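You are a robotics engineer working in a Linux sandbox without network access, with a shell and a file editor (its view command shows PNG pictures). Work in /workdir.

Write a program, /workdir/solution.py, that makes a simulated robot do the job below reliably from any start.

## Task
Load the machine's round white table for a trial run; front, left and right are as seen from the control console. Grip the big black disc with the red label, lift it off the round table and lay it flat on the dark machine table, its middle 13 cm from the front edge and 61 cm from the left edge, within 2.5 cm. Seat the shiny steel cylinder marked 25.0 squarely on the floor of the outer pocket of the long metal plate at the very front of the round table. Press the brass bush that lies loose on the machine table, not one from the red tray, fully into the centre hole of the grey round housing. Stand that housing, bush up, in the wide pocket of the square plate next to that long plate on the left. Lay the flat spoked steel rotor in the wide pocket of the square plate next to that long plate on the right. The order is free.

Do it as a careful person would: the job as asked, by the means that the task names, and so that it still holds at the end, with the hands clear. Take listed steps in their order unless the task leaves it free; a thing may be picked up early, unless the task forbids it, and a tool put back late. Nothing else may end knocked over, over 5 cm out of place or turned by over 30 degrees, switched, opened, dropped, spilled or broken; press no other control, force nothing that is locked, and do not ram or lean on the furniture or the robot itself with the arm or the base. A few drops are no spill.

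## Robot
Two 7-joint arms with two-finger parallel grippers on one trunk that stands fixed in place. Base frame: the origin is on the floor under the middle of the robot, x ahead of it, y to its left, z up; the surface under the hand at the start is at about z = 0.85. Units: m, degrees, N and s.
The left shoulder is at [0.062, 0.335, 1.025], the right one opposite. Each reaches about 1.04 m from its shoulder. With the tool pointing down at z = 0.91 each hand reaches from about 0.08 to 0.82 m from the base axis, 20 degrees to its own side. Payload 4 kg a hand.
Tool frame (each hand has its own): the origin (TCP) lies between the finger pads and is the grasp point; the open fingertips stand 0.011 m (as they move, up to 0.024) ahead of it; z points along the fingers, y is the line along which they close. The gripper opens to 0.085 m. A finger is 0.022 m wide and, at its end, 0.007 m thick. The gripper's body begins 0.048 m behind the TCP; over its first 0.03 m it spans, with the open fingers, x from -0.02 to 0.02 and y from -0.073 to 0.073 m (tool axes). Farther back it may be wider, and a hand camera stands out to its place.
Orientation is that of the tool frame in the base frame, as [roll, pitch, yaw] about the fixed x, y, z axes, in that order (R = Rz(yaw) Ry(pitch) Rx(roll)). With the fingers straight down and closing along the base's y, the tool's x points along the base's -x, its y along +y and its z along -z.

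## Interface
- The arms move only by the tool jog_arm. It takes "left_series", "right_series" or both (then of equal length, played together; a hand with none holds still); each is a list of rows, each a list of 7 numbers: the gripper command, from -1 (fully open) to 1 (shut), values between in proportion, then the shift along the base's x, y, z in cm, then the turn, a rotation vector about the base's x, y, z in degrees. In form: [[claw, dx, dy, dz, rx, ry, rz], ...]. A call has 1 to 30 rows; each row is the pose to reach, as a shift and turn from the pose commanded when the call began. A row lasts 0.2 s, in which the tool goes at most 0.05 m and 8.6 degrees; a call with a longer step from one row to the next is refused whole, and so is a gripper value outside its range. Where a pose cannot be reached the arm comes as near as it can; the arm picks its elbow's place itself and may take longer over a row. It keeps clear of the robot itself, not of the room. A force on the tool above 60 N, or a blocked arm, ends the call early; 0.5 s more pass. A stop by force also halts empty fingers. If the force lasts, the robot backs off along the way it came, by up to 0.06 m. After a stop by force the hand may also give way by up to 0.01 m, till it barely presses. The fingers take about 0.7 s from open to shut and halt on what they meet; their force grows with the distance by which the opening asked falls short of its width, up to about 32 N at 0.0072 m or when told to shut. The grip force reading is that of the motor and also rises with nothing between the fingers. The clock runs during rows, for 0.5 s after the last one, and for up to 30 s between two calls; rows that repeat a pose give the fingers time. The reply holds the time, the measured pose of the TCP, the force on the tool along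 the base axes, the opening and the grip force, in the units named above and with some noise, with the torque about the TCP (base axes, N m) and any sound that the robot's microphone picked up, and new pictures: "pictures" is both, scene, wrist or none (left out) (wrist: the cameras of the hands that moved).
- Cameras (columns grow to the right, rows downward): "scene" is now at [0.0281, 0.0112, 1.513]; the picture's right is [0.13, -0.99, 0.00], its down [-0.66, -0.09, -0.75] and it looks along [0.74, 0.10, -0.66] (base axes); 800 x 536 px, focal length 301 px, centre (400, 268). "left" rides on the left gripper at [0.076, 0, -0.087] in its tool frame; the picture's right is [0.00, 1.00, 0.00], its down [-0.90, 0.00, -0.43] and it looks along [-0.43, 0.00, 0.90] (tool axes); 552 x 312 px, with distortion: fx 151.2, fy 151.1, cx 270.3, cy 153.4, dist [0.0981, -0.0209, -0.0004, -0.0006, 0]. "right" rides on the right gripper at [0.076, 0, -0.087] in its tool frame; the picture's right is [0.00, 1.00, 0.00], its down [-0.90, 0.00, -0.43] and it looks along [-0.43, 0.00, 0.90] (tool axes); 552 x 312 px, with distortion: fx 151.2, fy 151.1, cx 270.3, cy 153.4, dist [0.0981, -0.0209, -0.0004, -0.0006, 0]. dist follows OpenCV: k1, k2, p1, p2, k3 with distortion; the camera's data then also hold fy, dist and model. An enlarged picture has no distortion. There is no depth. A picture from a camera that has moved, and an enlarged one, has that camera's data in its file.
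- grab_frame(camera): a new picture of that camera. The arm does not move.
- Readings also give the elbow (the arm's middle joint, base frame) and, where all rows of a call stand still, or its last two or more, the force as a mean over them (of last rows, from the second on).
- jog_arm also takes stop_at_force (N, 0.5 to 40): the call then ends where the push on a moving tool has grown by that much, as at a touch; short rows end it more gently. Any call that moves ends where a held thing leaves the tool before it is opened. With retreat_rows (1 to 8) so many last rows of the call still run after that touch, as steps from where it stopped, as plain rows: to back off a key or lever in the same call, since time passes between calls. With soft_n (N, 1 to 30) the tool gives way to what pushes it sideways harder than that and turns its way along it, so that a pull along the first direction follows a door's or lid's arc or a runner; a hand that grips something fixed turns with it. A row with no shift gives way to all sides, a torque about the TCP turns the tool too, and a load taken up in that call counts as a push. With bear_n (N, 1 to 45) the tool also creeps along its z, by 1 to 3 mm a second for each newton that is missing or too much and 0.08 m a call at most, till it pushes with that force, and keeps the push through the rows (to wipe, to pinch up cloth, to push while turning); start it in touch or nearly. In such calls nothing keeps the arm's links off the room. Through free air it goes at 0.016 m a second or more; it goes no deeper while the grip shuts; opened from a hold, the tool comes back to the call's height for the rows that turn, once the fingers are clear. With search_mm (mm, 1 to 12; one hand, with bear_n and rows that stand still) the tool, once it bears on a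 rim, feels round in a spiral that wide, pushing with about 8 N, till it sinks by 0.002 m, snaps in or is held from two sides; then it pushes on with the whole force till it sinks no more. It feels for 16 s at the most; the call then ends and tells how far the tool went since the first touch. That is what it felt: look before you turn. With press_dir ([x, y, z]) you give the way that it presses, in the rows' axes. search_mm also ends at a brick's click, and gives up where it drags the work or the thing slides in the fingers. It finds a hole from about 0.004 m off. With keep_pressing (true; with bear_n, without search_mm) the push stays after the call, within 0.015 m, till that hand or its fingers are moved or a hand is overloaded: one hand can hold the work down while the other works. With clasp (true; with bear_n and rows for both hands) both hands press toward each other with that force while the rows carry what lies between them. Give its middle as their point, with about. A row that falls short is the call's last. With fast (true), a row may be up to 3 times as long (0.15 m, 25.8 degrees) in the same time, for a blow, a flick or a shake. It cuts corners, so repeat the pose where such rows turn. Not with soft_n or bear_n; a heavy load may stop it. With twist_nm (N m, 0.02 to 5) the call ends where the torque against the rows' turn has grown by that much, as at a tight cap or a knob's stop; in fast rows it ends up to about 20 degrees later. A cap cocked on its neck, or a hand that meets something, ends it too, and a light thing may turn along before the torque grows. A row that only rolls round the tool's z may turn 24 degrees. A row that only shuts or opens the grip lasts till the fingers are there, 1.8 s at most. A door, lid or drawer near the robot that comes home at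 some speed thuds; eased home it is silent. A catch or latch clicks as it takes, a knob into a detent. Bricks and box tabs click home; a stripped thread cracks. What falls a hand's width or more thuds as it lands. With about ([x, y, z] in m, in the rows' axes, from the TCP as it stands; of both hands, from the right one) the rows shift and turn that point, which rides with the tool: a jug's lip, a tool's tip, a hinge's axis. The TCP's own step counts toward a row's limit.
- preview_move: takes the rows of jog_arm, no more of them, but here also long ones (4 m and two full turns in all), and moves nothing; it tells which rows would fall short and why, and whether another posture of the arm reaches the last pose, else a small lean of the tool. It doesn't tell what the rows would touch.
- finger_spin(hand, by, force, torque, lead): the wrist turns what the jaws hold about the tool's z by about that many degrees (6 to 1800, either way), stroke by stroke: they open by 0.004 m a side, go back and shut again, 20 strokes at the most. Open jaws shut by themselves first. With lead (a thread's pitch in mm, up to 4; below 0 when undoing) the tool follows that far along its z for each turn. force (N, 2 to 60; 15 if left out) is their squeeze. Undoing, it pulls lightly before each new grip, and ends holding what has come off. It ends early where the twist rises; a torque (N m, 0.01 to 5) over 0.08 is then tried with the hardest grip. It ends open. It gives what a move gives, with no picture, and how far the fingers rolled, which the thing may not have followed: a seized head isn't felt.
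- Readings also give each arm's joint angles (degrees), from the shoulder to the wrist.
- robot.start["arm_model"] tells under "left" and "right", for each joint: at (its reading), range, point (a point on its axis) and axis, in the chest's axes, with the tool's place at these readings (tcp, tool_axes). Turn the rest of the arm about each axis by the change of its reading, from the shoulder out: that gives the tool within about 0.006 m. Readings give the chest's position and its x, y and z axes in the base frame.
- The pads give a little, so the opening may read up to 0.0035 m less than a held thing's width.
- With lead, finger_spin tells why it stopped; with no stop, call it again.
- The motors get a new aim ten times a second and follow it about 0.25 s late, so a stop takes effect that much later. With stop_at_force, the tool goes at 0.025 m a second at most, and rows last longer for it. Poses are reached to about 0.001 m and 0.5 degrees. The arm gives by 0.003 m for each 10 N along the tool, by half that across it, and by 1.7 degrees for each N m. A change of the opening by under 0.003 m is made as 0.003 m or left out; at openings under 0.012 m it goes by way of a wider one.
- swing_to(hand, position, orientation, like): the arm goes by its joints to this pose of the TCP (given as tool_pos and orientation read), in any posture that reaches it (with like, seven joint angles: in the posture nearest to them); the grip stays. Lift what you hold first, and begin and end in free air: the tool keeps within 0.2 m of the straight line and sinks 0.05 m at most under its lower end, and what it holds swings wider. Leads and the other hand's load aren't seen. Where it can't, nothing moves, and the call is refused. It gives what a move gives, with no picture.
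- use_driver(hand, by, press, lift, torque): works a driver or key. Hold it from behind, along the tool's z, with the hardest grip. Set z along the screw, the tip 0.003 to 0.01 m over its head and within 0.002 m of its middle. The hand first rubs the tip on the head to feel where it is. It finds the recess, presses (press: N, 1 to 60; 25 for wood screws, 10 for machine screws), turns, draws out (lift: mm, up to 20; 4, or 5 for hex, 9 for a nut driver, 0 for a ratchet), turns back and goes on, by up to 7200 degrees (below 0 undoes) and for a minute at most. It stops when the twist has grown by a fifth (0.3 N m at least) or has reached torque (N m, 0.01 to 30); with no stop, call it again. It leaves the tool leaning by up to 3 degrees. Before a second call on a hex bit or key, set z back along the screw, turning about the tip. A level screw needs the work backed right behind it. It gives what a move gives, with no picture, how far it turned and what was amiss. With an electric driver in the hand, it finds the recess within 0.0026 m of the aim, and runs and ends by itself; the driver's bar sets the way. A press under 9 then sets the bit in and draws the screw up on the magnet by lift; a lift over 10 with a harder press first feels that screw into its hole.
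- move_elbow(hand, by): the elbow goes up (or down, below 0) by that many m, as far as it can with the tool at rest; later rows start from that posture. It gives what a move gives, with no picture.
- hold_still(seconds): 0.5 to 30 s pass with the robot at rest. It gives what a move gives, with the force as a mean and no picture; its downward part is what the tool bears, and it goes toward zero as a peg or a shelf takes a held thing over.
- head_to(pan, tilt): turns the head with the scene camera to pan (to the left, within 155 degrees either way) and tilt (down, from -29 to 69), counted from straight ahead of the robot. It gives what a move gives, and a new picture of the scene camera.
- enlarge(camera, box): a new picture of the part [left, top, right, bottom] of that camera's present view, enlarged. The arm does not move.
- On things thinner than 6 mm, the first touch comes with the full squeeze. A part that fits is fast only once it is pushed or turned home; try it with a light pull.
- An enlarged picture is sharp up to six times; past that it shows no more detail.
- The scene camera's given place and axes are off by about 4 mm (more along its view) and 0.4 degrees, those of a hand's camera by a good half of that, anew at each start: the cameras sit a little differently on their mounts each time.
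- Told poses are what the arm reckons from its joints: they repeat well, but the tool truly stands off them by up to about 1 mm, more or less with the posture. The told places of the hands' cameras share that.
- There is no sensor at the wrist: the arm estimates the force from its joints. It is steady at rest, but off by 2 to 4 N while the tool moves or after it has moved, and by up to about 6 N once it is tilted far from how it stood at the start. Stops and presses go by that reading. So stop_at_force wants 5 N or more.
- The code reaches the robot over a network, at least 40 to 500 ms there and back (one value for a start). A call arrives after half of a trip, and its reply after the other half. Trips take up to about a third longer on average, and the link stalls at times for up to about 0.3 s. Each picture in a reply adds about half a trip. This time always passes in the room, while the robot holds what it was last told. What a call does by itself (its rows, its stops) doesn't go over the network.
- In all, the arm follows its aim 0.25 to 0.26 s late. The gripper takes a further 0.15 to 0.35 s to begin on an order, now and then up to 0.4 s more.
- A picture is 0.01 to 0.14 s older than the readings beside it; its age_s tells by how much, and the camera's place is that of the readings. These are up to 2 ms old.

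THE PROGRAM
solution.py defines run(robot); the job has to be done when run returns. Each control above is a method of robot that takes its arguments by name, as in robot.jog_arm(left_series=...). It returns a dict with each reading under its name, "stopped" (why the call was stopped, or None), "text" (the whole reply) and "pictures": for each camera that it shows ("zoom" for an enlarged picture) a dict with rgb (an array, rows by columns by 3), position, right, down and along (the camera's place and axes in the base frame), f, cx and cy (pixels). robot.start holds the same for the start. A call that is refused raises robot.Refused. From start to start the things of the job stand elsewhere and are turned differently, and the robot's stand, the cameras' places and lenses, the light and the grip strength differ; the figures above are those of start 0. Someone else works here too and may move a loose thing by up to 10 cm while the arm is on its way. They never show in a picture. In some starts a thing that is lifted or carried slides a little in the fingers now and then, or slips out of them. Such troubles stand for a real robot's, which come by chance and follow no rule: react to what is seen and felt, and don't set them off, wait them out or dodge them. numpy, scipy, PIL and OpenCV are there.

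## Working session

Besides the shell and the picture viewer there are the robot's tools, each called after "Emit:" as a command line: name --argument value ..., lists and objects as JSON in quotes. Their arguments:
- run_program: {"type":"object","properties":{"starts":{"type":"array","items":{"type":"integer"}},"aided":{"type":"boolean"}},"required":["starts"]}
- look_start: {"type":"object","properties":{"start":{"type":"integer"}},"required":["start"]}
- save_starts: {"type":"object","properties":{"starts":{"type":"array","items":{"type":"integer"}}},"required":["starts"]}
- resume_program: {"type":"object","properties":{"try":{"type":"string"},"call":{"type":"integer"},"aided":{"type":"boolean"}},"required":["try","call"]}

Start 0 reads:
time_s: 0.0
left_tool_pos: [0.4551, 0.0651, 1.1198]
left_orientation: [-180.0, 0.0, -180.0]
left_wrist_force: [0.0, 0.0, 0.0]
left_torque: [0.0, 0.0, 0.0]
left_width: 0.0851
left_grasp_force: 0.1
left_joint angles: [23.2, 23.8, -17.8, 64.0, 7.0, 93.2, 140.8]
left_elbow: [0.2159, 0.2689, 1.411]
right_tool_pos: [0.3628, -0.2827, 1.2056]
right_orientation: [180.0, 0.1, 180.0]
right_wrist_force: [0.0, 0.0, 0.0]
right_torque: [0.0, 0.0, 0.0]
right_width: 0.0851
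right_grasp_force: 0.1
right_joint angles: [99.9, -11.5, 74.9, 78.8, 11.5, 103.9, 157.6]
right_elbow: [0.083, -0.4051, 1.438]
chest position: [-0.0, 0.0001, 1.0249]
chest axes: [[1.0, -0.0002, 0.0], [0.0002, 1.0, 0.0], [0.0, 0.0, 1.0]]
head pan, tilt: [7.5, 41.6]
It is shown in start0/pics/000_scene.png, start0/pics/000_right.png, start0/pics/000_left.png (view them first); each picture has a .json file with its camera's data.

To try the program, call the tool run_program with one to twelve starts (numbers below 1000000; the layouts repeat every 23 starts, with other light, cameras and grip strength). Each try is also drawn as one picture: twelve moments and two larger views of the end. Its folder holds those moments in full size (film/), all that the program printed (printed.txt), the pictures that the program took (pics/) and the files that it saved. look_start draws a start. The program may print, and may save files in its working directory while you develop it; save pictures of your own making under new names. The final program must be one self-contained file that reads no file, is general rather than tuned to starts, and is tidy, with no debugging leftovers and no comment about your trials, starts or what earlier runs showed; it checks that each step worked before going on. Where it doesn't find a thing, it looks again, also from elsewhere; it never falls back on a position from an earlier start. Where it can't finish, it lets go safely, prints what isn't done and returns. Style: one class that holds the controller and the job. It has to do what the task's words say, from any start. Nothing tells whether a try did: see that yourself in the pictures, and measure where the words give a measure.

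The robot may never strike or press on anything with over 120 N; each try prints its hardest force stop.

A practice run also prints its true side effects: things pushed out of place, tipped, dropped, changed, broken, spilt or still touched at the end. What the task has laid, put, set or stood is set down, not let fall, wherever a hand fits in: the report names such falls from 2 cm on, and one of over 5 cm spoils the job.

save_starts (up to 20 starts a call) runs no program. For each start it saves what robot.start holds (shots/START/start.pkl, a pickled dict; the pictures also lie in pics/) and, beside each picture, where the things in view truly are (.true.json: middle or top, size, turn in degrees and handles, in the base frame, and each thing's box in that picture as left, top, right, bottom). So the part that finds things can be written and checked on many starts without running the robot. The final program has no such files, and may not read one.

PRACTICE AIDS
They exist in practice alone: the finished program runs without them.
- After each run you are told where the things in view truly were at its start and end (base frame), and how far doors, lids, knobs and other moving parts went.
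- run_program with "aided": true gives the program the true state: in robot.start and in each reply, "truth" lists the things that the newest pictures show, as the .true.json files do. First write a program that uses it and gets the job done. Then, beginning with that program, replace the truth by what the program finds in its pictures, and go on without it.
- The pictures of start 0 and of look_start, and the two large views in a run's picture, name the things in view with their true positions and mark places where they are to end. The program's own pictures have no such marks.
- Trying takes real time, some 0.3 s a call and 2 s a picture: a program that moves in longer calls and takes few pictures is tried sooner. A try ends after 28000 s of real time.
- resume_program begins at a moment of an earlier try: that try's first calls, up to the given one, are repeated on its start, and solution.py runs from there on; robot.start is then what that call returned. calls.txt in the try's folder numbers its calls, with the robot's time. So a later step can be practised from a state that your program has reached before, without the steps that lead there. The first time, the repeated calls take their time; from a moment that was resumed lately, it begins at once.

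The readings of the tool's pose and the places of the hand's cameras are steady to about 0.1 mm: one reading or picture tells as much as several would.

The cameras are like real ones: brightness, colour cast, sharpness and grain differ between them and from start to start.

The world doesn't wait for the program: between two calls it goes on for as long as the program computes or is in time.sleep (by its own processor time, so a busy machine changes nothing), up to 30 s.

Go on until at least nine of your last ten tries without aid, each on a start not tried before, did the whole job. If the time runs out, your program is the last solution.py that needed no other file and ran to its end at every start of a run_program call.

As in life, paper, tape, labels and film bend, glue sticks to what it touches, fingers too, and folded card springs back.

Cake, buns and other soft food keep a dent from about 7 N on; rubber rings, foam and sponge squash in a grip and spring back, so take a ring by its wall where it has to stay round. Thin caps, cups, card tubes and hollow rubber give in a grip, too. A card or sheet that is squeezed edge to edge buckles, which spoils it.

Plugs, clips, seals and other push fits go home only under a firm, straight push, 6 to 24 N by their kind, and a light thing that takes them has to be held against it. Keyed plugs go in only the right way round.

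```bash
cd /workdir; ls -laR . | head -50; cat start0/pics/*.json; nproc; free -g; python3 -c "import cv2, scipy, numpy, sys; print(cv2.__version__, scipy.__version__, numpy.__version__, sys.version)"
```

```text
.:
total 16
drwxr-xr-x  4 agent agent 4096 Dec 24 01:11 .
drwxr-xr-x 22 root  root  4096 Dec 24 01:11 ..
drwxr-xr-x  2 agent agent 4096 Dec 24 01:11 pics
drwxr-xr-x  3 agent agent 4096 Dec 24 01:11 start0

./pics:
total 8
drwxr-xr-x 2 agent agent 4096 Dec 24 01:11 .
drwxr-xr-x 4 agent agent 4096 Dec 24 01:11 ..

./start0:
total 12
drwxr-xr-x 3 agent agent 4096 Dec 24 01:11 .
drwxr-xr-x 4 agent agent 4096 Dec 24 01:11 ..
drwxr-xr-x 2 agent agent 4096 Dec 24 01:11 pics

./start0/pics:
total 1148
drwxr-xr-x 2 agent agent   4096 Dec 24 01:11 .
drwxr-xr-x 3 agent agent   4096 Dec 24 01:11 ..
-rw-r--r-- 1 agent agent    276 Jan  1  1970 000_left.json
-rw-r--r-- 1 agent agent 233182 Jan  1  1970 000_left.png
-rw-r--r-- 1 agent agent    277 Jan  1  1970 000_right.json
-rw-r--r-- 1 agent agent 269526 Jan  1  1970 000_right.png
-rw-r--r-- 1 agent agent    195 Jan  1  1970 000_scene.json
-rw-r--r-- 1 agent agent 647393 Jan  1  1970 000_scene.png
{"position": [0.3794, 0.0646, 1.2072], "right": [0.0024, 1.0, 0.0002], "down": [0.9022, -0.0023, 0.4313], "along": [0.4313, -0.0009, -0.9022], "f": 151.2, "cx": 270.3, "cy": 153.4, "fy": 151.1, "dist": [0.0981, -0.0209, -0.0004, -0.0006, 0], "model": "radial", "age_s": 0.037}{"position": [0.2876, -0.2824, 1.2932], "right": [0.0026, 1.0, 0.0009], "down": [0.9012, -0.0027, 0.4335], "along": [0.4335, -0.0002, -0.9012], "f": 151.2, "cx": 270.3, "cy": 153.4, "fy": 151.1, "dist": [0.0981, -0.0209, -0.0004, -0.0006, 0], "model": "radial", "age_s": 0.043}{"position": [0.0281, 0.0112, 1.513], "right": [0.131, -0.9914, 0.0], "down": [-0.6577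, -0.0869, -0.7483], "along": [0.7418, 0.098, -0.6634], "f": 301.2, "cx": 400.0, "cy": 268.0, "age_s": 0.043}2
               total        used        free      shared  buff/cache   available
Mem:               3           0           3           0           0           3
Swap:              0           0           0
4.12.0 1.16.1 2.3.5 3.13.15 (main, Aug  5 2026, 12:25:43) [GCC 15.3.0]
```

View /workdir/start0/pics/000_scene.png

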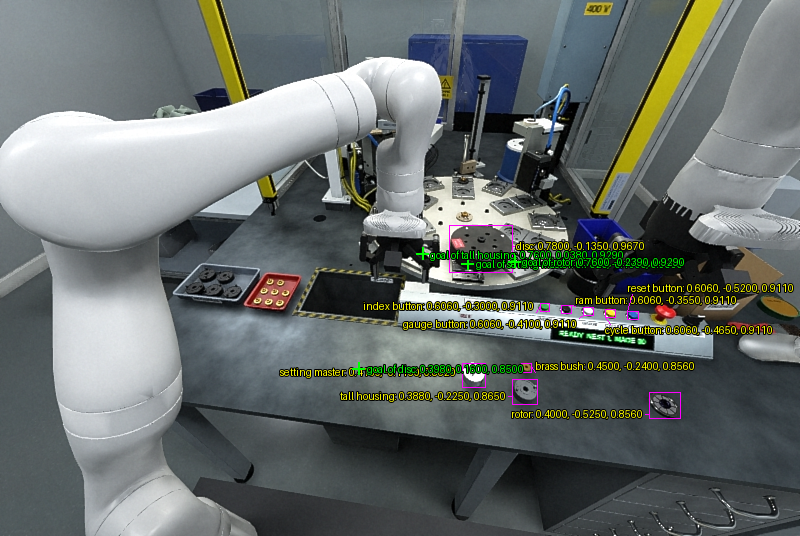

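View /workdir/start0/pics/000_right.png

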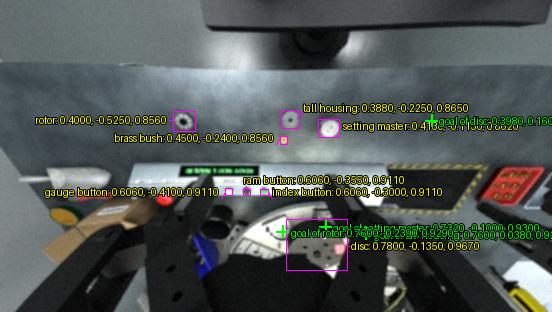

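View /workdir/start0/pics/000_left.png

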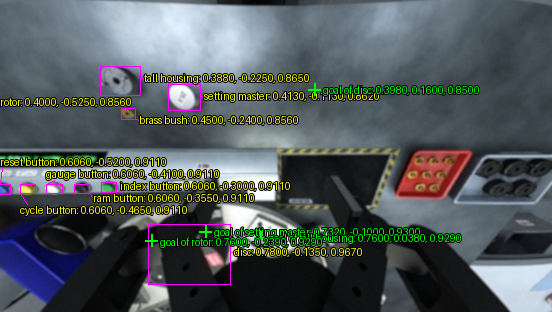

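Emit:
save_starts --starts '[0,1,2,3,4,5,6,7,8,9,10,11]'

```text
shots/0: start.pkl, pics/000_scene.true.json, pics/000_right.true.json, pics/000_left.true.json
shots/1: start.pkl, pics/000_scene.true.json, pics/000_right.true.json, pics/000_left.true.json
shots/2: start.pkl, pics/000_scene.true.json, pics/000_right.true.json, pics/000_left.true.json
shots/3: start.pkl, pics/000_scene.true.json, pics/000_right.true.json, pics/000_left.true.json
shots/4: start.pkl, pics/000_scene.true.json, pics/000_right.true.json, pics/000_left.true.json
shots/5: start.pkl, pics/000_scene.true.json, pics/000_right.true.json, pics/000_left.true.json
shots/6: start.pkl, pics/000_scene.true.json, pics/000_right.true.json, pics/000_left.true.json
shots/7: start.pkl, pics/000_scene.true.json, pics/000_right.true.json, pics/000_left.true.json
shots/8: start.pkl, pics/000_scene.true.json, pics/000_right.true.json, pics/000_left.true.json
shots/9: start.pkl, pics/000_scene.true.json, pics/000_right.true.json, pics/000_left.true.json
shots/10: start.pkl, pics/000_scene.true.json, pics/000_right.true.json, pics/000_left.true.json
shots/11: start.pkl, pics/000_scene.true.json, pics/000_right.true.json, pics/000_left.true.json
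```

```bash
cd /workdir; ls -R shots/0; cat shots/0/pics/000_scene.true.json; python3 -c "
import pickle
s=pickle.load(open('shots/0/start.pkl','rb'))
for k,v in s.items():
    if k=='pictures':
        for c,p in v.items(): print(c,{a:(b if a!='rgb' else (b.shape,b.dtype)) for a,b in p.items()})
    else: print(k,repr(v))
"
```

```text
shots/0:
pics
start.pkl

shots/0/pics:
000_left.json
000_left.png
000_left.true.json
000_right.json
000_right.png
000_right.true.json
000_scene.json
000_scene.png
000_scene.true.json
{"time_s": 0.0, "things": [{"name": "disc", "centre": [0.78, -0.135, 0.967], "size": [0.18, 0.18, 0.056], "yaw": -90.0, "tilt": 0, "foot_top_z": [0.939, 0.995], "handles": [[0.78, -0.135, 0.99]], "box": [449, 225, 512, 272]}, {"name": "machine table front", "top": [0.398, -0.14, 0.85], "size": [1.76, 0.25], "yaw": -90.0}, {"name": "setting master", "centre": [0.413, -0.113, 0.862], "size": [0.048, 0.048, 0.025], "yaw": -38.0, "tilt": 0, "foot_top_z": [0.85, 0.875], "box": [462, 363, 485, 387]}, {"name": "first housing nest", "top": [0.732, -0.1, 0.93], "size": [0.049, 0.049], "yaw": 180.0}, {"name": "tall housing", "centre": [0.388, -0.225, 0.865], "size": [0.048, 0.048, 0.03], "yaw": -74.0, "tilt": 0, "foot_top_z": [0.85, 0.88], "box": [512, 379, 537, 404]}, {"name": "sixth wide nest", "top": [0.76, 0.038, 0.929], "size": [0.069, 0.069], "yaw": 150.0}, {"name": "rotor", "centre": [0.4, -0.525, 0.856], "size": [0.054, 0.054, 0.012], "yaw": -21.0, "tilt": 0, "foot_top_z": [0.85, 0.862], "box": [649, 392, 680, 418]}, {"name": "first wide nest", "top": [0.76, -0.239, 0.929], "size": [0.069, 0.069], "yaw": -150.0}, {"name": "brass bush", "centre": [0.45, -0.24, 0.856], "size": [0.021, 0.021, 0.013], "yaw": -90.0, "tilt": 0, "foot_top_z": [0.85, 0.863], "box": [521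, 363, 531, 372]}, {"name": "index button", "centre": [0.606, -0.3, 0.911], "handles": [[0.606, -0.3, 0.916]], "moves": "slides", "axis": [0.0, 0.0, -1.0], "now": -0.0, "shut_open": [0.0, 0.005], "box": [540, 303, 549, 311]}, {"name": "ram button", "centre": [0.606, -0.355, 0.911], "handles": [[0.606, -0.355, 0.916]], "moves": "slides", "axis": [0.0, 0.0, -1.0], "now": -0.0, "shut_open": [0.0, 0.005], "box": [561, 305, 571, 313]}, {"name": "gauge button", "centre": [0.606, -0.41, 0.911], "handles": [[0.606, -0.41, 0.916]], "moves": "slides", "axis": [0.0, 0.0, -1.0], "now": -0.0, "shut_open": [0.0, 0.005], "box": [583, 307, 593, 315]}, {"name": "cycle button", "centre": [0.606, -0.465, 0.911], "handles": [[0.606, -0.465, 0.916]], "moves": "slides", "axis": [0.0, 0.0, -1.0], "now": -0.0, "shut_open": [0.0, 0.005], "box": [605, 309, 615, 317]}, {"name": "reset button", "centre": [0.606, -0.52, 0.911], "handles": [[0.606, -0.52, 0.916]], "moves": "slides", "axis": [0.0, 0.0, -1.0], "now": -0.0, "shut_open": [0.0, 0.005], "box": [627, 311, 638, 319]}]}stopped None
text 'time_s: 0.0\nleft_tool_pos: [0.4551, 0.0651, 1.1198]\nleft_orientation: [-180.0, 0.0, -180.0]\nleft_wrist_force: [0.0, 0.0, 0.0]\nleft_torque: [0.0, 0.0, 0.0]\nleft_width: 0.0851\nleft_grasp_force: 0.1\nleft_joint angles: [23.2, 23.8, -17.8, 64.0, 7.0, 93.2, 140.8]\nleft_elbow: [0.2159, 0.2689, 1.411]\nright_tool_pos: [0.3628, -0.2827, 1.2056]\nright_orientation: [180.0, 0.1, 180.0]\nright_wrist_force: [0.0, 0.0, 0.0]\nright_torque: [0.0, 0.0, 0.0]\nright_width: 0.0851\nright_grasp_force: 0.1\nright_joint angles: [99.9, -11.5, 74.9, 78.8, 11.5, 103.9, 157.6]\nright_elbow: [0.083, -0.4051, 1.438]\nchest position: [-0.0, 0.0001, 1.0249]\nchest axes: [[1.0, -0.0002, 0.0], [0.0002, 1.0, 0.0], [0.0, 0.0, 1.0]]\nhead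 pan, tilt: [7.5, 41.6]'
time_s 0.0
left_tool_pos [0.4551, 0.0651, 1.1198]
left_orientation [-180.0, 0.0, -180.0]
left_wrist_force [0.0, 0.0, 0.0]
left_torque [0.0, 0.0, 0.0]
left_width 0.0851
left_grasp_force 0.1
left_joint angles [23.2, 23.8, -17.8, 64.0, 7.0, 93.2, 140.8]
left_elbow [0.2159, 0.2689, 1.411]
right_tool_pos [0.3628, -0.2827, 1.2056]
right_orientation [180.0, 0.1, 180.0]
right_wrist_force [0.0, 0.0, 0.0]
right_torque [0.0, 0.0, 0.0]
right_width 0.0851
right_grasp_force 0.1
right_joint angles [99.9, -11.5, 74.9, 78.8, 11.5, 103.9, 157.6]
right_elbow [0.083, -0.4051, 1.438]
chest position [-0.0, 0.0001, 1.0249]
chest axes [[1.0, -0.0002, 0.0], [0.0002, 1.0, 0.0], [0.0, 0.0, 1.0]]
head pan, tilt [7.5, 41.6]
scene {'position': array([0.0281, 0.0112, 1.513 ]), 'right': array([ 0.131 , -0.9914,  0.    ]), 'down': array([-0.6577, -0.0869, -0.7483]), 'along': array([ 0.7418,  0.098 , -0.6634]), 'f': 301.2, 'cx': 400.0, 'cy': 268.0, 'age_s': 0.043, 'rgb': ((536, 800, 3), dtype('uint8'))}
right {'position': array([ 0.2876, -0.2824,  1.2932]), 'right': array([2.6e-03, 1.0e+00, 9.0e-04]), 'down': array([ 0.9012, -0.0027,  0.4335]), 'along': array([ 4.335e-01, -2.000e-04, -9.012e-01]), 'f': 151.2, 'cx': 270.3, 'cy': 153.4, 'fy': 151.1, 'dist': array([ 0.0981, -0.0209, -0.0004, -0.0006,  0.    ]), 'model': 'radial', 'age_s': 0.043, 'rgb': ((312, 552, 3), dtype('uint8'))}
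left {'position': array([0.3794, 0.0646, 1.2072]), 'right': array([2.4e-03, 1.0e+00, 2.0e-04]), 'down': array([ 0.9022, -0.0023,  0.4313]), 'along': array([ 4.313e-01, -9.000e-04, -9.022e-01]), 'f': 151.2, 'cx': 270.3, 'cy': 153.4, 'fy': 151.1, 'dist': array([ 0.0981, -0.0209, -0.0004, -0.0006,  0.    ]), 'model': 'radial', 'age_s': 0.037, 'rgb': ((312, 552, 3), dtype('uint8'))}
arm_model {'left': {'at': [23.25, 23.77, -17.79, 64.01, 7.04, 93.23, 140.76], 'range': [[-175.0, 175.0], [-126.0, 126.0], [-175.0, 175.0], [2.0, 145.0], [-175.0, 175.0], [-117.0, 117.0], [-175.0, 175.0]], 'point': [[0.06, 0.33, -0.1284], [0.0621, 0.3349, 0.0], [0.1426, 0.3073, 0.1925], [0.2164, 0.269, 0.3858], [0.3736, 0.1325, 0.3983], [0.4555, 0.0655, 0.4043], [0.4552, 0.0653, 0.2368]], 'axis': [[0.0, 0.0, -1.0], [0.3947, 0.9188, 0.0], [0.3704, -0.1591, 0.9152], [0.6327, 0.7645, -0.1231], [0.7736, -0.6312, 0.056], [0.6322, 0.7748, -0.0008], [-0.0008, -0.0004, -1.0]], 'slides': [False, False, False, False, False, False, False], 'tcp': [0.4551, 0.0653, 0.0948], 'tool_axes': [[-1.0, -0.0004, 0.0008], [-0.0004, 1.0, -0.0004], [-0.0008, -0.0004, -1.0]]}, 'right': {'at': [99.86, -11.5, 74.93, 78.81, 11.45, 103.86, 157.57], 'range': [[-175.0, 175.0], [-126.0, 126.0], [-175.0, 175.0], [2.0, 145.0], [-175.0, 175.0], [-117.0, 117.0], [-175.0, 175.0]], 'point': [[0.06, -0.33, -0.1284], [0.0653, -0.3291, 0.0], [0.0788, -0.3693, 0.2062], [0.0833, -0.4049, 0.4135], [0.2676, -0.3221, 0.465], [0.3625, -0.2827, 0.4905], [0.3627, -0.2824, 0.3231]], 'axis': [[0.0, 0.0, 1.0], [-0.9852, -0.1713, 0.0], [-0.0341, 0.1963, -0.9799], [-0.4183, 0.8877, 0.1924], [-0.897, -0.3704, -0.241], [-0.3816, 0.9243, -0.0002], [-0.0014, -0.0003, 1.0]], 'slides': [False, False, False, False, False, False, False], 'tcp': [0.3629, -0.2824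, 0.181], 'tool_axes': [[-1.0, -0.0001, -0.0014], [-0.0001, 1.0, 0.0003], [0.0014, 0.0003, -1.0]]}}
```

Emit:
save_starts --starts '[12,13,14,15,16,17,18,19,20,21,22]'

```text
shots/12: start.pkl, pics/000_scene.true.json, pics/000_right.true.json, pics/000_left.true.json
shots/13: start.pkl, pics/000_scene.true.json, pics/000_right.true.json, pics/000_left.true.json
shots/14: start.pkl, pics/000_scene.true.json, pics/000_right.true.json, pics/000_left.true.json
shots/15: start.pkl, pics/000_scene.true.json, pics/000_right.true.json, pics/000_left.true.json
shots/16: start.pkl, pics/000_scene.true.json, pics/000_right.true.json, pics/000_left.true.json
shots/17: start.pkl, pics/000_scene.true.json, pics/000_right.true.json, pics/000_left.true.json
shots/18: start.pkl, pics/000_scene.true.json, pics/000_right.true.json, pics/000_left.true.json
shots/19: start.pkl, pics/000_scene.true.json, pics/000_right.true.json, pics/000_left.true.json
shots/20: start.pkl, pics/000_scene.true.json, pics/000_right.true.json, pics/000_left.true.json
shots/21: start.pkl, pics/000_scene.true.json, pics/000_right.true.json, pics/000_left.true.json
shots/22: start.pkl, pics/000_scene.true.json, pics/000_right.true.json, pics/000_left.true.json
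```

```bash
cd /workdir; python3 -c "
import pickle,json
for i in range(23):
    s=pickle.load(open(f'shots/{i}/start.pkl','rb'))
    T={}
    for c in ['scene','left','right']:
        for t in json.load(open(f'shots/{i}/pics/000_{c}.true.json'))['things']: T[t['name']]=t
    print(i,s['left_tool_pos'],s['right_tool_pos'],s['head pan, tilt'],s['chest position'],s['pictures']['scene']['f'],s['pictures']['left']['f'])
    print('   ','; '.join(f\"{n.replace('machine table front','T').replace(' nest','N').replace('setting ','').replace('tall ','').replace('brass ','')} {t.get('centre',t.get('top'))} {t['yaw']:.0f}\" for n,t in T.items() if 'button' not in n).replace(', ',','))
    print('   ',[t['size'] for n,t in T.items() if 'button' not in n]) if i<4 else 0
"
```

```text
0 [0.4551, 0.0651, 1.1198] [0.3628, -0.2827, 1.2056] [7.5, 41.6] [-0.0, 0.0001, 1.0249] 301.2 151.2
    disc [0.78,-0.135,0.967] -90; T [0.398,-0.14,0.85] -90; master [0.413,-0.113,0.862] -38; first housingN [0.732,-0.1,0.93] 180; housing [0.388,-0.225,0.865] -74; sixth wideN [0.76,0.038,0.929] 150; rotor [0.4,-0.525,0.856] -21; first wideN [0.76,-0.239,0.929] -150; bush [0.45,-0.24,0.856] -90
    [[0.18, 0.18, 0.056], [1.76, 0.25], [0.048, 0.048, 0.025], [0.049, 0.049], [0.048, 0.048, 0.03], [0.069, 0.069], [0.054, 0.054, 0.012], [0.069, 0.069], [0.021, 0.021, 0.013]]
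1 [0.4599, 0.0183, 1.1438] [0.3795, -0.2592, 1.1442] [14.2, 56.7] [-0.0, -0.0, 1.0249] 313.2 151.2Traceback (most recent call last):
  File "<string>", line 9, in <module>
    print('   ','; '.join(f"{n.replace('machine table front','T').replace(' nest','N').replace('setting ','').replace('tall ','').replace('brass ','')} {t.get('centre',t.get('top'))} {t['yaw']:.0f}" for n,t in T.items() if 'button' not in n).replace(', ',','))
                ~~~~~~~~~^^^^^^^^^^^^^^^^^^^^^^^^^^^^^^^^^^^^^^^^^^^^^^^^^^^^^^^^^^^^^^^^^^^^^^^^^^^^^^^^^^^^^^^^^^^^^^^^^^^^^^^^^^^^^^^^^^^^^^^^^^^^^^^^^^^^^^^^^^^^^^^^^^^^^^^^^^^^^^^^^^^^^^^^^^^^^^^^^^^^^^^^^^^^^^^^^^^^^^^^^^^^^^^^^^^^^^^^
  File "<string>", line 9, in <genexpr>
    print('   ','; '.join(f"{n.replace('machine table front','T').replace(' nest','N').replace('setting ','').replace('tall ','').replace('brass ','')} {t.get('centre',t.get('top'))} {t['yaw']:.0f}" for n,t in T.items() if 'button' not in n).replace(', ',','))
                                                                                                                                                                                        ~^^^^^^^
KeyError: 'yaw'
```

```bash
cd /workdir; python3 -c "
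from PIL import Image
W=Image.new('RGB',(1600,1608))
for k,i in enumerate([0,1,2,3,4,5]):
    W.paste(Image.open(f'shots/{i}/pics/000_scene.png'),(800*(k%2),536*(k//2)))
W.save('pics/m.png')
"
```

```text
(no output)
```

View /workdir/pics/m.png

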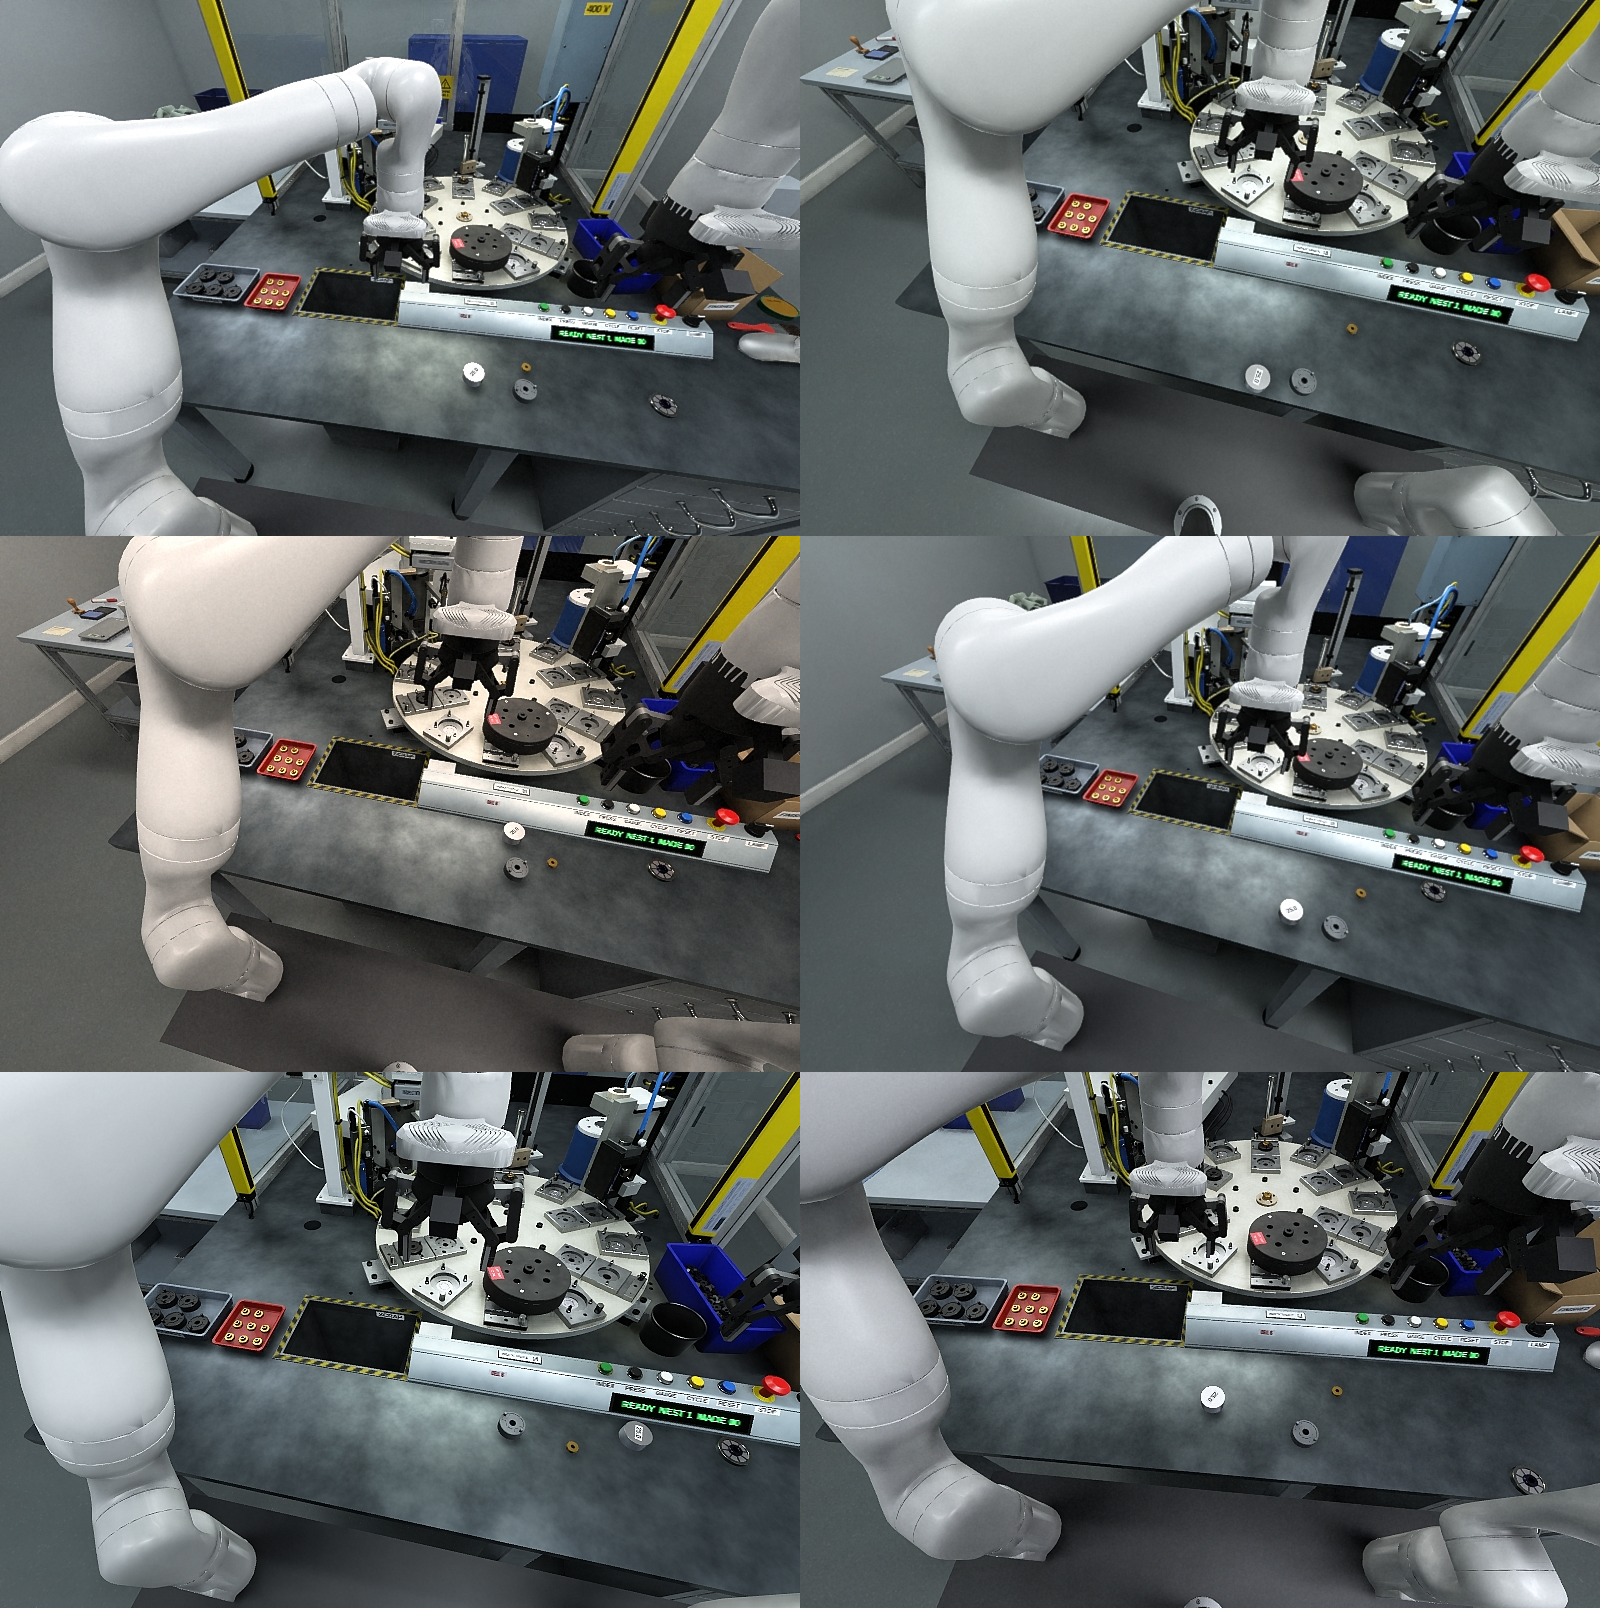

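```bash
cd /workdir; mkdir -p dev; cat > dev/truth.py <<'E'
import json,pickle,numpy as np
def truth(i):
    T={}
    for c in ['scene','left','right']:
        for t in json.load(open(f'/workdir/shots/{i%23}/pics/000_{c}.true.json'))['things']: T[t['name']]=t
    return T
def pos(t): return np.array(t.get('centre',t.get('top')))
E
cd dev; python3 -c "
from truth import *
names=set()
for i in range(23):
    s=pickle.load(open(f'../shots/{i}/start.pkl','rb'))
    T=truth(i); names|=set(T)
    t=T['machine table front']; o=pos(t); a=np.radians(t['yaw']+90)
    a=np.arctan2(*(pos(T['sixth wide nest'])-pos(T['reset button']))[1::-1])-np.arctan2(.558,.154) if 'reset button' in T and 'sixth wide nest' in T else a
    R=np.array([[np.cos(a),np.sin(a),0],[-np.sin(a),np.cos(a),0],[0,0,1]])
    f=lambda n: (R@(pos(T[n])-o)*1000).round().astype(int).tolist()[:2] if n in T else None
    print(i,o,round(np.degrees(a),1),'disc',f('disc'),T['disc']['yaw'],'N',f('first housing nest'),'m',f('setting master'),'h',f('tall housing'),'b',f('brass bush'),'r',f('rotor'),'L',np.round(s['left_tool_pos'],2),'R',np.round(s['right_tool_pos'],2))
print(names)
for i in range(23):
  for n,t in truth(i).items():
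    if 'yaw' not in t and 'button' not in n: print(i,t); break
"|cut -c1-260 | head -27
```

```text
0 [ 0.398 -0.14   0.85 ] 0.0 disc [382, 5] -90.0 N [334, 40] m [15, 27] h [-10, -85] b [52, -100] r [2, -385] L [0.46 0.07 1.12] R [ 0.36 -0.28  1.21]
1 [ 0.298 -0.14   0.85 ] 0.0 disc [382, 5] -90.0 N [334, 40] m [-100, 84] h [-85, -4] b [52, -100] r [58, -331] L [0.46 0.02 1.14] R [ 0.38 -0.26  1.14]
2 [ 0.348 -0.14   0.85 ] 0.0 disc [382, 5] -90.0 N [334, 40] m [108, -13] h [17, -21] b [52, -100] r [93, -335] L [0.46 0.02 1.18] R [ 0.31 -0.21  1.22]
3 [ 0.398 -0.14   0.85 ] 0.0 disc [382, 5] -90.0 N [334, 40] m [-38, 52] h [-49, -40] b [52, -100] r [108, -265] L [0.46 0.04 1.17] R [ 0.39 -0.25  1.18]
4 [ 0.298 -0.14   0.85 ] 0.0 disc [382, 5] -90.0 N [334, 40] m [97, -216] h [73, 10] b [52, -100] r [105, -391] L [0.37 0.03 1.23] R [ 0.39 -0.38  1.16]
5 [ 0.298 -0.14   0.85 ] 0.0 disc [382, 5] -90.0 N [334, 40] m [11, 151] h [-44, -26] b [210, 571] r [-94, -413] L [0.45 0.08 1.12] R [ 0.3  -0.23  1.23]
6 [ 0.348 -0.09   0.85 ] 0.0 disc [382, 5] -90.0 N [334, 40] m [-91, -110] h [84, 43] b [52, -100] r [107, -348] L [0.36 0.11 1.15] R [ 0.38 -0.26  1.19]
7 [ 0.348 -0.04   0.85 ] 0.0 disc [382, 5] -90.0 N [334, 40] m [52, 134] h [-57, 28] b [52, -100] r [-25, -122] L [0.35 0.13 1.17] R [ 0.35 -0.13  1.16]
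8 [ 0.298 -0.14   0.85 ] 0.0 disc [382, 5] -90.0 N [334, 40] m [-69, -65] h [87, 65] b [170, 571] r [24, -15] L [0.45 0.11 1.12] R [ 0.35 -0.3   1.23]
9 [ 0.348 -0.14   0.85 ] 0.0 disc [382, 5] -90.0 N [334, 40] m [-3, 159] h [92, 35] b [52, -100] r [-62, -188] L [0.36 0.1  1.16] R [ 0.38 -0.25  1.2 ]
10 [ 0.348 -0.09   0.85 ] 0.0 disc [382, 5] -90.0 N [334, 40] m [51, -23] h [-35, 25] b [52, -100] r [68, -263] L [0.37 0.06 1.15] R [ 0.32 -0.2   1.19]
11 [ 0.348 -0.04   0.85 ] 0.0 disc [382, 5] -90.0 N [334, 40] m [64, 9] h [25, 84] b [52, -100] r [-90, -74] L [0.36 0.11 1.2 ] R [ 0.42 -0.19  1.15]
12 [ 0.348 -0.09   0.85 ] 0.0 disc [382, 5] -90.0 N [334, 40] m [-54, 21] h [55, 59] b [52, -100] r [98, -353] L [0.37 0.08 1.19] R [ 0.4  -0.23  1.12]
13 [ 0.398 -0.09   0.85 ] -0.0 disc [382, 5] -90.0 N [334, 40] m [-6, -91] h [-21, -6] b [52, -100] r [-66, -171] L [0.35 0.13 1.16] R [ 0.4  -0.23  1.12]
14 [ 0.298 -0.14   0.85 ] 0.0 disc [382, 5] -90.0 N [334, 40] m [43, 164] h [93, 67] b [52, -100] r [-79, -408] L [0.37 0.05 1.2 ] R [ 0.38 -0.26  1.18]
15 [ 0.348 -0.09   0.85 ] 0.0 disc [382, 5] -90.0 N [334, 40] m [47, -12] h [-26, 26] b [52, -100] r [52, -358] L [0.36 0.11 1.21] R [ 0.41 -0.21  1.12]
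16 [ 0.398 -0.09   0.85 ] 0.0 disc [382, 5] -90.0 N [334, 40] m [-37, 91] h [-7, -42] b [52, -100] r [-72, -162] L [0.44 0.13 1.12] R [ 0.32 -0.2   1.2 ]
17 [ 0.348 -0.09   0.85 ] 0.0 disc [382, 5] -90.0 N [334, 40] m [99, -1] h [-42, 91] b [52, -100] r [-59, -216] L [0.37 0.09 1.2 ] R [ 0.37 -0.27  1.14]
18 [ 0.348 -0.09   0.85 ] 0.0 disc [382, 5] -90.0 N [334, 40] m [-87, 61] h [110, 15] b [170, 571] r [-60, -93] L [0.43 0.16 1.12] R [ 0.38 -0.25  1.12]
19 [ 0.348 -0.04   0.85 ] 0.0 disc [382, 5] -90.0 N [334, 40] m [129, 260] h [34, 3] b [52, -100] r [9, -397] L [0.44 0.13 1.12] R [ 0.33 -0.18  1.22]
20 [ 0.348 -0.09   0.85 ] 0.0 disc [382, 5] -90.0 N [334, 40] m [-25, -119] h [-66, -23] b [52, -100] r [34, -27] L [0.36 0.1  1.18] R [ 0.38 -0.26  1.17]
21 [ 0.348 -0.09   0.85 ] 0.0 disc [382, 5] -90.0 N [334, 40] m [67, -3] h [-7, 49] b [52, -100] r [-10, -433] L [0.44 0.13 1.12] R [ 0.36 -0.28  1.14]
22 [ 0.298 -0.14   0.85 ] 0.0 disc [382, 5] -90.0 N [334, 40] m [-26, -54] h [18, 117] b [52, -100] r [74, -279] L [0.37 0.05 1.22] R [ 0.31 -0.22  1.21]
{'setting master', 'gauge button', 'rotor', 'brass bush', 'disc', 'first housing nest', 'tall housing', 'cycle button', 'housing', 'ram button', 'sixth wide nest', 'reset button', 'emergency stop', 'first wide nest', 'machine table front', 'reject pot', 'index
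1 {'name': 'emergency stop', 'centre': [0.506, -0.585, 0.932], 'handles': [[0.506, -0.585, 0.939]], 'moves': 'slides', 'axis': [0.0, 0.0, -1.0], 'now': 0.0, 'shut_open': [0.0, 0.008], 'box': [110, 168, 137, 186]}
4 {'name': 'emergency stop', 'centre': [0.506, -0.585, 0.932], 'handles': [[0.506, -0.585, 0.939]], 'moves': 'slides', 'axis': [0.0, 0.0, -1.0], 'now': 0.0, 'shut_open': [0.0, 0.008], 'box': [171, 161, 191, 179]}
6 {'name': 'emergency stop', 'centre': [0.556, -0.535, 0.932], 'handles': [[0.556, -0.535, 0.939]], 'moves': 'slides', 'axis': [0.0, 0.0, -1.0], 'now': 0.0, 'shut_open': [0.0, 0.008], 'box': [161, 175, 179, 191]}
```

```bash
cd /workdir; cat > solution.py <<'E'
import numpy as np, pickle
def run(robot):
    s=robot.start
    out={}
    L=np.array(s['left_tool_pos']);R=np.array(s['right_tool_pos'])
    dl=(np.array([0.30,0.55,1.15])-L)*100; dr=(np.array([0.25,-0.6,1.15])-R)*100
    n=14
    r=robot.jog_arm(left_series=[[-1,*(dl*(k+1)/n),0,0,0] for k in range(n)],right_series=[[-1,*(dr*(k+1)/n),0,0,0] for k in range(n)],pictures='both')
    print(r['text']); print(r.keys()); out['a']=r
    r=robot.head_to(pan=-8,tilt=45); print(r['text']); out['b']=r
    p=r['pictures']['scene']
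    def px(X):
        d=np.array(X)-p['position']; z=d@p['along']
        return p['cx']+p['f']*(d@p['right'])/z, p['cy']+p['f']*(d@p['down'])/z
    for name,X,w in [('dial',[.85,-.1,.93],130),('disc',[.78,-.135,.96],66),('ln',[.76,.038,.93],66),('parts',[.42,-.2,.86],66),('rotor',[.4,-.525,.86],66)]:
        u,v=px(X)
        r=robot.enlarge(camera='scene',box=[int(u-w),int(v-w*.67),int(u+w),int(v+w*.67)])
        print(r['text'],{k:(v if k!='rgb' else v.shape) for k,v in r['pictures']['zoom'].items()}); out[name]=r
    r=robot.head_to(pan=45,tilt=45); out['c']=r
    pickle.dump(out,open('ex1.pkl','wb'))
E
```

```text
(no output)
```

Emit:
run_program --starts '[0]'

```text
start 0: the program ran to its end; ended at 13 s after 8 calls; force stops 0; side effects: none; picture: runs/003_start0/film.png
truly, at the start (base frame, m): disc middle [0.78, -0.135, 0.967], turned -90.0 degrees; machine table front top [0.398, -0.14, 0.85], turned -90.0 degrees; setting master middle [0.413, -0.113, 0.862], turned -38.0 degrees; first housing nest top [0.732, -0.1, 0.93], turned 180.0 degrees; tall housing middle [0.388, -0.225, 0.865], turned -74.0 degrees; sixth wide nest top [0.76, 0.038, 0.929], turned 150.0 degrees; rotor middle [0.4, -0.525, 0.856], turned -21.0 degrees; first wide nest top [0.76, -0.239, 0.929], turned -150.0 degrees; brass bush middle [0.45, -0.24, 0.856], turned -90.0 degrees; index button middle [0.606, -0.3, 0.911], slid to -0.0 (shut 0.0, open 0.005); ram button middle [0.606, -0.355, 0.911], slid to -0.0 (shut 0.0, open 0.005); gauge button middle [0.606, -0.41, 0.911], slid to -0.0 (shut 0.0, open 0.005); cycle button middle [0.606, -0.465, 0.911], slid to -0.0 (shut 0.0, open 0.005); reset button middle [0.606, -0.52, 0.911], slid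 to -0.0 (shut 0.0, open 0.005)
truly, at the end (base frame, m): disc middle [0.78, -0.135, 0.967], turned -90.0 degrees; machine table front top [0.398, -0.14, 0.85], turned -90.0 degrees; setting master middle [0.413, -0.113, 0.862], turned -38.0 degrees; first housing nest top [0.732, -0.1, 0.93], turned 180.0 degrees; tall housing middle [0.388, -0.225, 0.865], turned -74.0 degrees; sixth wide nest top [0.76, 0.038, 0.929], turned 150.0 degrees; rotor middle [0.4, -0.525, 0.856], turned -21.0 degrees; first wide nest top [0.76, -0.239, 0.929], turned -150.0 degrees; brass bush middle [0.568, 0.499, 0.86], turned -90.0 degrees; brass bush middle [0.568, 0.465, 0.86], turned -90.0 degrees; housing middle [0.585, 0.584, 0.867], turned -6.0 degrees; brass bush middle [0.568, 0.431, 0.86], turned -90.0 degrees; housing middle [0.585, 0.645, 0.867], turned -43.0 degrees; emergency stop middle [0.606, -0.585, 0.932], slid to 0.0 (shut 0.0, open 0.008); brass bush middle [0.608, 0.499, 0.86], turned -90.0 degrees; lamp switch middle [0.606, -0.66, 0.916], turned to 90.0 degrees (shut 0.0, open 90.0)
truly, parts that move: index button slides from 0 (shut) to 5 (open) mm: -0 at the start, -0 to -0 on the way, -0 at the end; ram button slides from 0 (shut) to 5 (open) mm: -0 at the start, -0 to -0 on the way, -0 at the end; gauge button slides from 0 (shut) to 5 (open) mm: -0 at the start, -0 to -0 on the way, -0 at the end; cycle button slides from 0 (shut) to 5 (open) mm: -0 at the start, -0 to -0 on the way, -0 at the end; reset button slides from 0 (shut) to 5 (open) mm: -0 at the start, -0 to -0 on the way, -0 at the end; emergency stop slides from 0 (shut) to 8 (open) mm: 0 at the start, 0 to 0 on the way, 0 at the end; lamp switch turns from 0 (shut) to 90 (open) degrees: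 90 at the start, 90 to 90 on the way, 90 at the end
'right_width', 'right_grasp_force', 'right_joint angles', 'right_elbow', "left joints allow a turn about the tool's z of", "right joints allow a turn about the tool's z of", 'chest position', 'chest axes', 'head pan, tilt', 'pictures'])
time_s: 8.1
left_tool_pos: [0.3008, 0.5493, 1.1496]
left_orientation: [-179.9, 0.0, -180.0]
left_wrist_force: [0.2, 0.9, 0.8]
left_torque: [-0.06, 0.08, -0.02]
left_width: 0.0851
left_grasp_force: 0.0
left_joint angles: [-92.7, 46.4, -120.6, 84.6, 43.6, 115.6, 164.5]
left_elbow: [0.0306, 0.63, 1.3192]
right_tool_pos: [0.2501, -0.5997, 1.1504]
right_orientation: [180.0, 0.1, 180.0]
right_wrist_force: [0.7, 1.7, -1.4]
right_torque: [-0.24, 0.1, -0.08]
right_width: 0.0851
right_grasp_force: 0.1
right_joint angles: [72.4, -48.0, 55.2, 86.5, 43.6, 117.5, 175.3]
right_elbow: [-0.026, -0.6269, 1.3101]
chest position: [-0.0, 0.0001, 1.0249]
chest axes: [[1.0, 0.0, 0.0], [0.0, 1.0, 0.0], [0.0, 0.0, 1.0]]
head pan, tilt: [-8.0, 45.0]
3.06 times; it has an f, cx and cy of its own {'position': array([ 0.0254, -0.0114,  1.5079]), 'right': array([-0.1389, -0.9903,  0.    ]), 'down': array([-0.7008,  0.0983, -0.7065]), 'along': array([ 0.6997, -0.0981, -0.7077]), 'f': 922.6, 'cx': 427.6, 'cy': 434.9, 'age_s': 0.048, 'rgb': (536, 800, 3)}
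6.02 times; it has an f, cx and cy of its own {'position': array([ 0.0254, -0.0114,  1.5079]), 'right': array([-0.1389, -0.9903,  0.    ]), 'down': array([-0.7008,  0.0983, -0.7065]), 'along': array([ 0.6997, -0.0981, -0.7077]), 'f': 1814.2, 'cx': 369.9, 'cy': 572.1, 'age_s': 0.053, 'rgb': (536, 800, 3)}
6.06 times; it has an f, cx and cy of its own {'position': array([ 0.0254, -0.0114,  1.5079]), 'right': array([-0.1389, -0.9903,  0.    ]), 'down': array([-0.7008,  0.0983, -0.7065]), 'along': array([ 0.6997, -0.0981, -0.7077]), 'f': 1825.7, 'cx': 703.0, 'cy': 474.1, 'age_s': 0.035, 'rgb': (536, 800, 3)}
6.02 times; it has an f, cx and cy of its own {'position': array([ 0.0254, -0.0114,  1.5079]), 'right': array([-0.1389, -0.9903,  0.    ]), 'down': array([-0.7008,  0.0983, -0.7065]), 'along': array([ 0.6997, -0.0981, -0.7077]), 'f': 1814.2, 'cx': 86.8, 'cy': -120.4, 'age_s': 0.03, 'rgb': (536, 800, 3)}
6.06 times; it has an f, cx and cy of its own {'position': array([ 0.0254, -0.0114,  1.5079]), 'right': array([-0.1389, -0.9903,  0.    ]), 'down': array([-0.7008,  0.0983, -0.7065]), 'along': array([ 0.6997, -0.0981, -0.7077]), 'f': 1825.7, 'cx': -678.8, 'cy': -71.4, 'age_s': 0.035, 'rgb': (536, 800, 3)}
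```

```bash
cd /workdir; ls -R runs/003_start0; head -32 runs/003_start0/printed.txt | cut -c1-400; cat runs/003_start0/calls.txt | cut -c1-200
```

```text
runs/003_start0:
calls.txt
ex1.pkl
film
film.png
pics
printed.txt
solution.py

runs/003_start0/film:
00_0s.png
01_0s.png
02_6s.png
03_6s.png
04_6s.png
05_8s.png
06_8s.png
07_12s.png
08_12s.png
09_12s.png
10_13s.png
11_13s.png

runs/003_start0/pics:
000_left.json
000_left.png
000_right.json
000_right.png
000_scene.json
000_scene.png
001_left.json
001_left.png
001_right.json
001_right.png
001_scene.json
001_scene.png
002_scene.json
002_scene.png
003_zoom.json
003_zoom.png
004_zoom.json
004_zoom.png
005_zoom.json
005_zoom.png
006_zoom.json
006_zoom.png
007_zoom.json
007_zoom.png
008_scene.json
008_scene.png
time_s: 6.2
left_tool_pos: [0.3008, 0.5493, 1.1496]
left_orientation: [-179.9, 0.0, -180.0]
left_wrist_force: [0.1, 1.1, 0.8]
left_torque: [-0.07, 0.08, -0.02]
left_width: 0.0851
left_grasp_force: 0.1
left_joint angles: [-92.7, 46.3, -120.6, 84.6, 43.6, 115.6, 164.5]
left_elbow: [0.0306, 0.63, 1.3192]
right_tool_pos: [0.2501, -0.5997, 1.1503]
right_orientation: [180.0, 0.1, 180.0]
right_wrist_force: [0.7, 1.6, -1.3]
right_torque: [-0.22, 0.09, -0.06]
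right_width: 0.0851
right_grasp_force: 0.1
right_joint angles: [72.4, -48.0, 55.2, 86.5, 43.6, 117.5, 175.3]
right_elbow: [-0.026, -0.6269, 1.3101]
left joints allow a turn about the tool's z of: [10.0, -360.0]
right joints allow a turn about the tool's z of: [360.0, 0.0]
chest position: [-0.0, 0.0001, 1.0249]
chest axes: [[1.0, 0.0, 0.0], [0.0, 1.0, 0.0], [0.0, 0.0, 1.0]]
head pan, tilt: [7.5, 41.6]
dict_keys(['stopped', 'text', 'time_s', 'left_tool_pos', 'left_orientation', 'left_wrist_force', 'left_torque', 'left_width', 'left_grasp_force', 'left_joint angles', 'left_elbow', 'right_tool_pos', 'right_orientation', 'right_wrist_force', 'right_torque', 'right_width', 'right_grasp_force', 'right_joint angles', 'right_elbow', "left joints allow a turn about the tool's z of", "right joints allow 
time_s: 8.1
left_tool_pos: [0.3008, 0.5493, 1.1496]
left_orientation: [-179.9, 0.0, -180.0]
left_wrist_force: [0.2, 0.9, 0.8]
left_torque: [-0.06, 0.08, -0.02]
left_width: 0.0851
left_grasp_force: 0.0
left_joint angles: [-92.7, 46.4, -120.6, 84.6, 43.6, 115.6, 164.5]
left_elbow: [0.0306, 0.63, 1.3192]
1 6.2 s jog_arm
2 8.1 s head_to
3 8.6 s enlarge
4 9.0 s enlarge
5 9.5 s enlarge
6 9.9 s enlarge
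7 10.3 s enlarge
8 12.4 s head_to
```

```bash
cd /workdir; cat > dev/mont.py <<'E'
import sys
from PIL import Image
def mont(files,cols=2,out='/workdir/pics/m.png',scale=1):
    ims=[Image.open(f).convert('RGB') if isinstance(f,str) else Image.fromarray(f) for f in files]
    if scale!=1: ims=[i.resize((int(i.width*scale),int(i.height*scale)),Image.LANCZOS) for i in ims]
    w=max(i.width for i in ims);h=max(i.height for i in ims)
    W=Image.new('RGB',(w*min(cols,len(ims)),h*((len(ims)+cols-1)//cols)))
    for k,i in enumerate(ims): W.paste(i,(w*(k%cols),h*(k//cols)))
    W.save(out)
if __name__=='__main__': mont(sys.argv[3:],int(sys.argv[1]),scale=float(sys.argv[2]))
E
P=runs/003_start0/pics; python3 dev/mont.py 2 1 $P/003_zoom.png $P/004_zoom.png $P/005_zoom.png $P/006_zoom.png $P/007_zoom.png $P/008_scene.png
```

```text
(no output)
```

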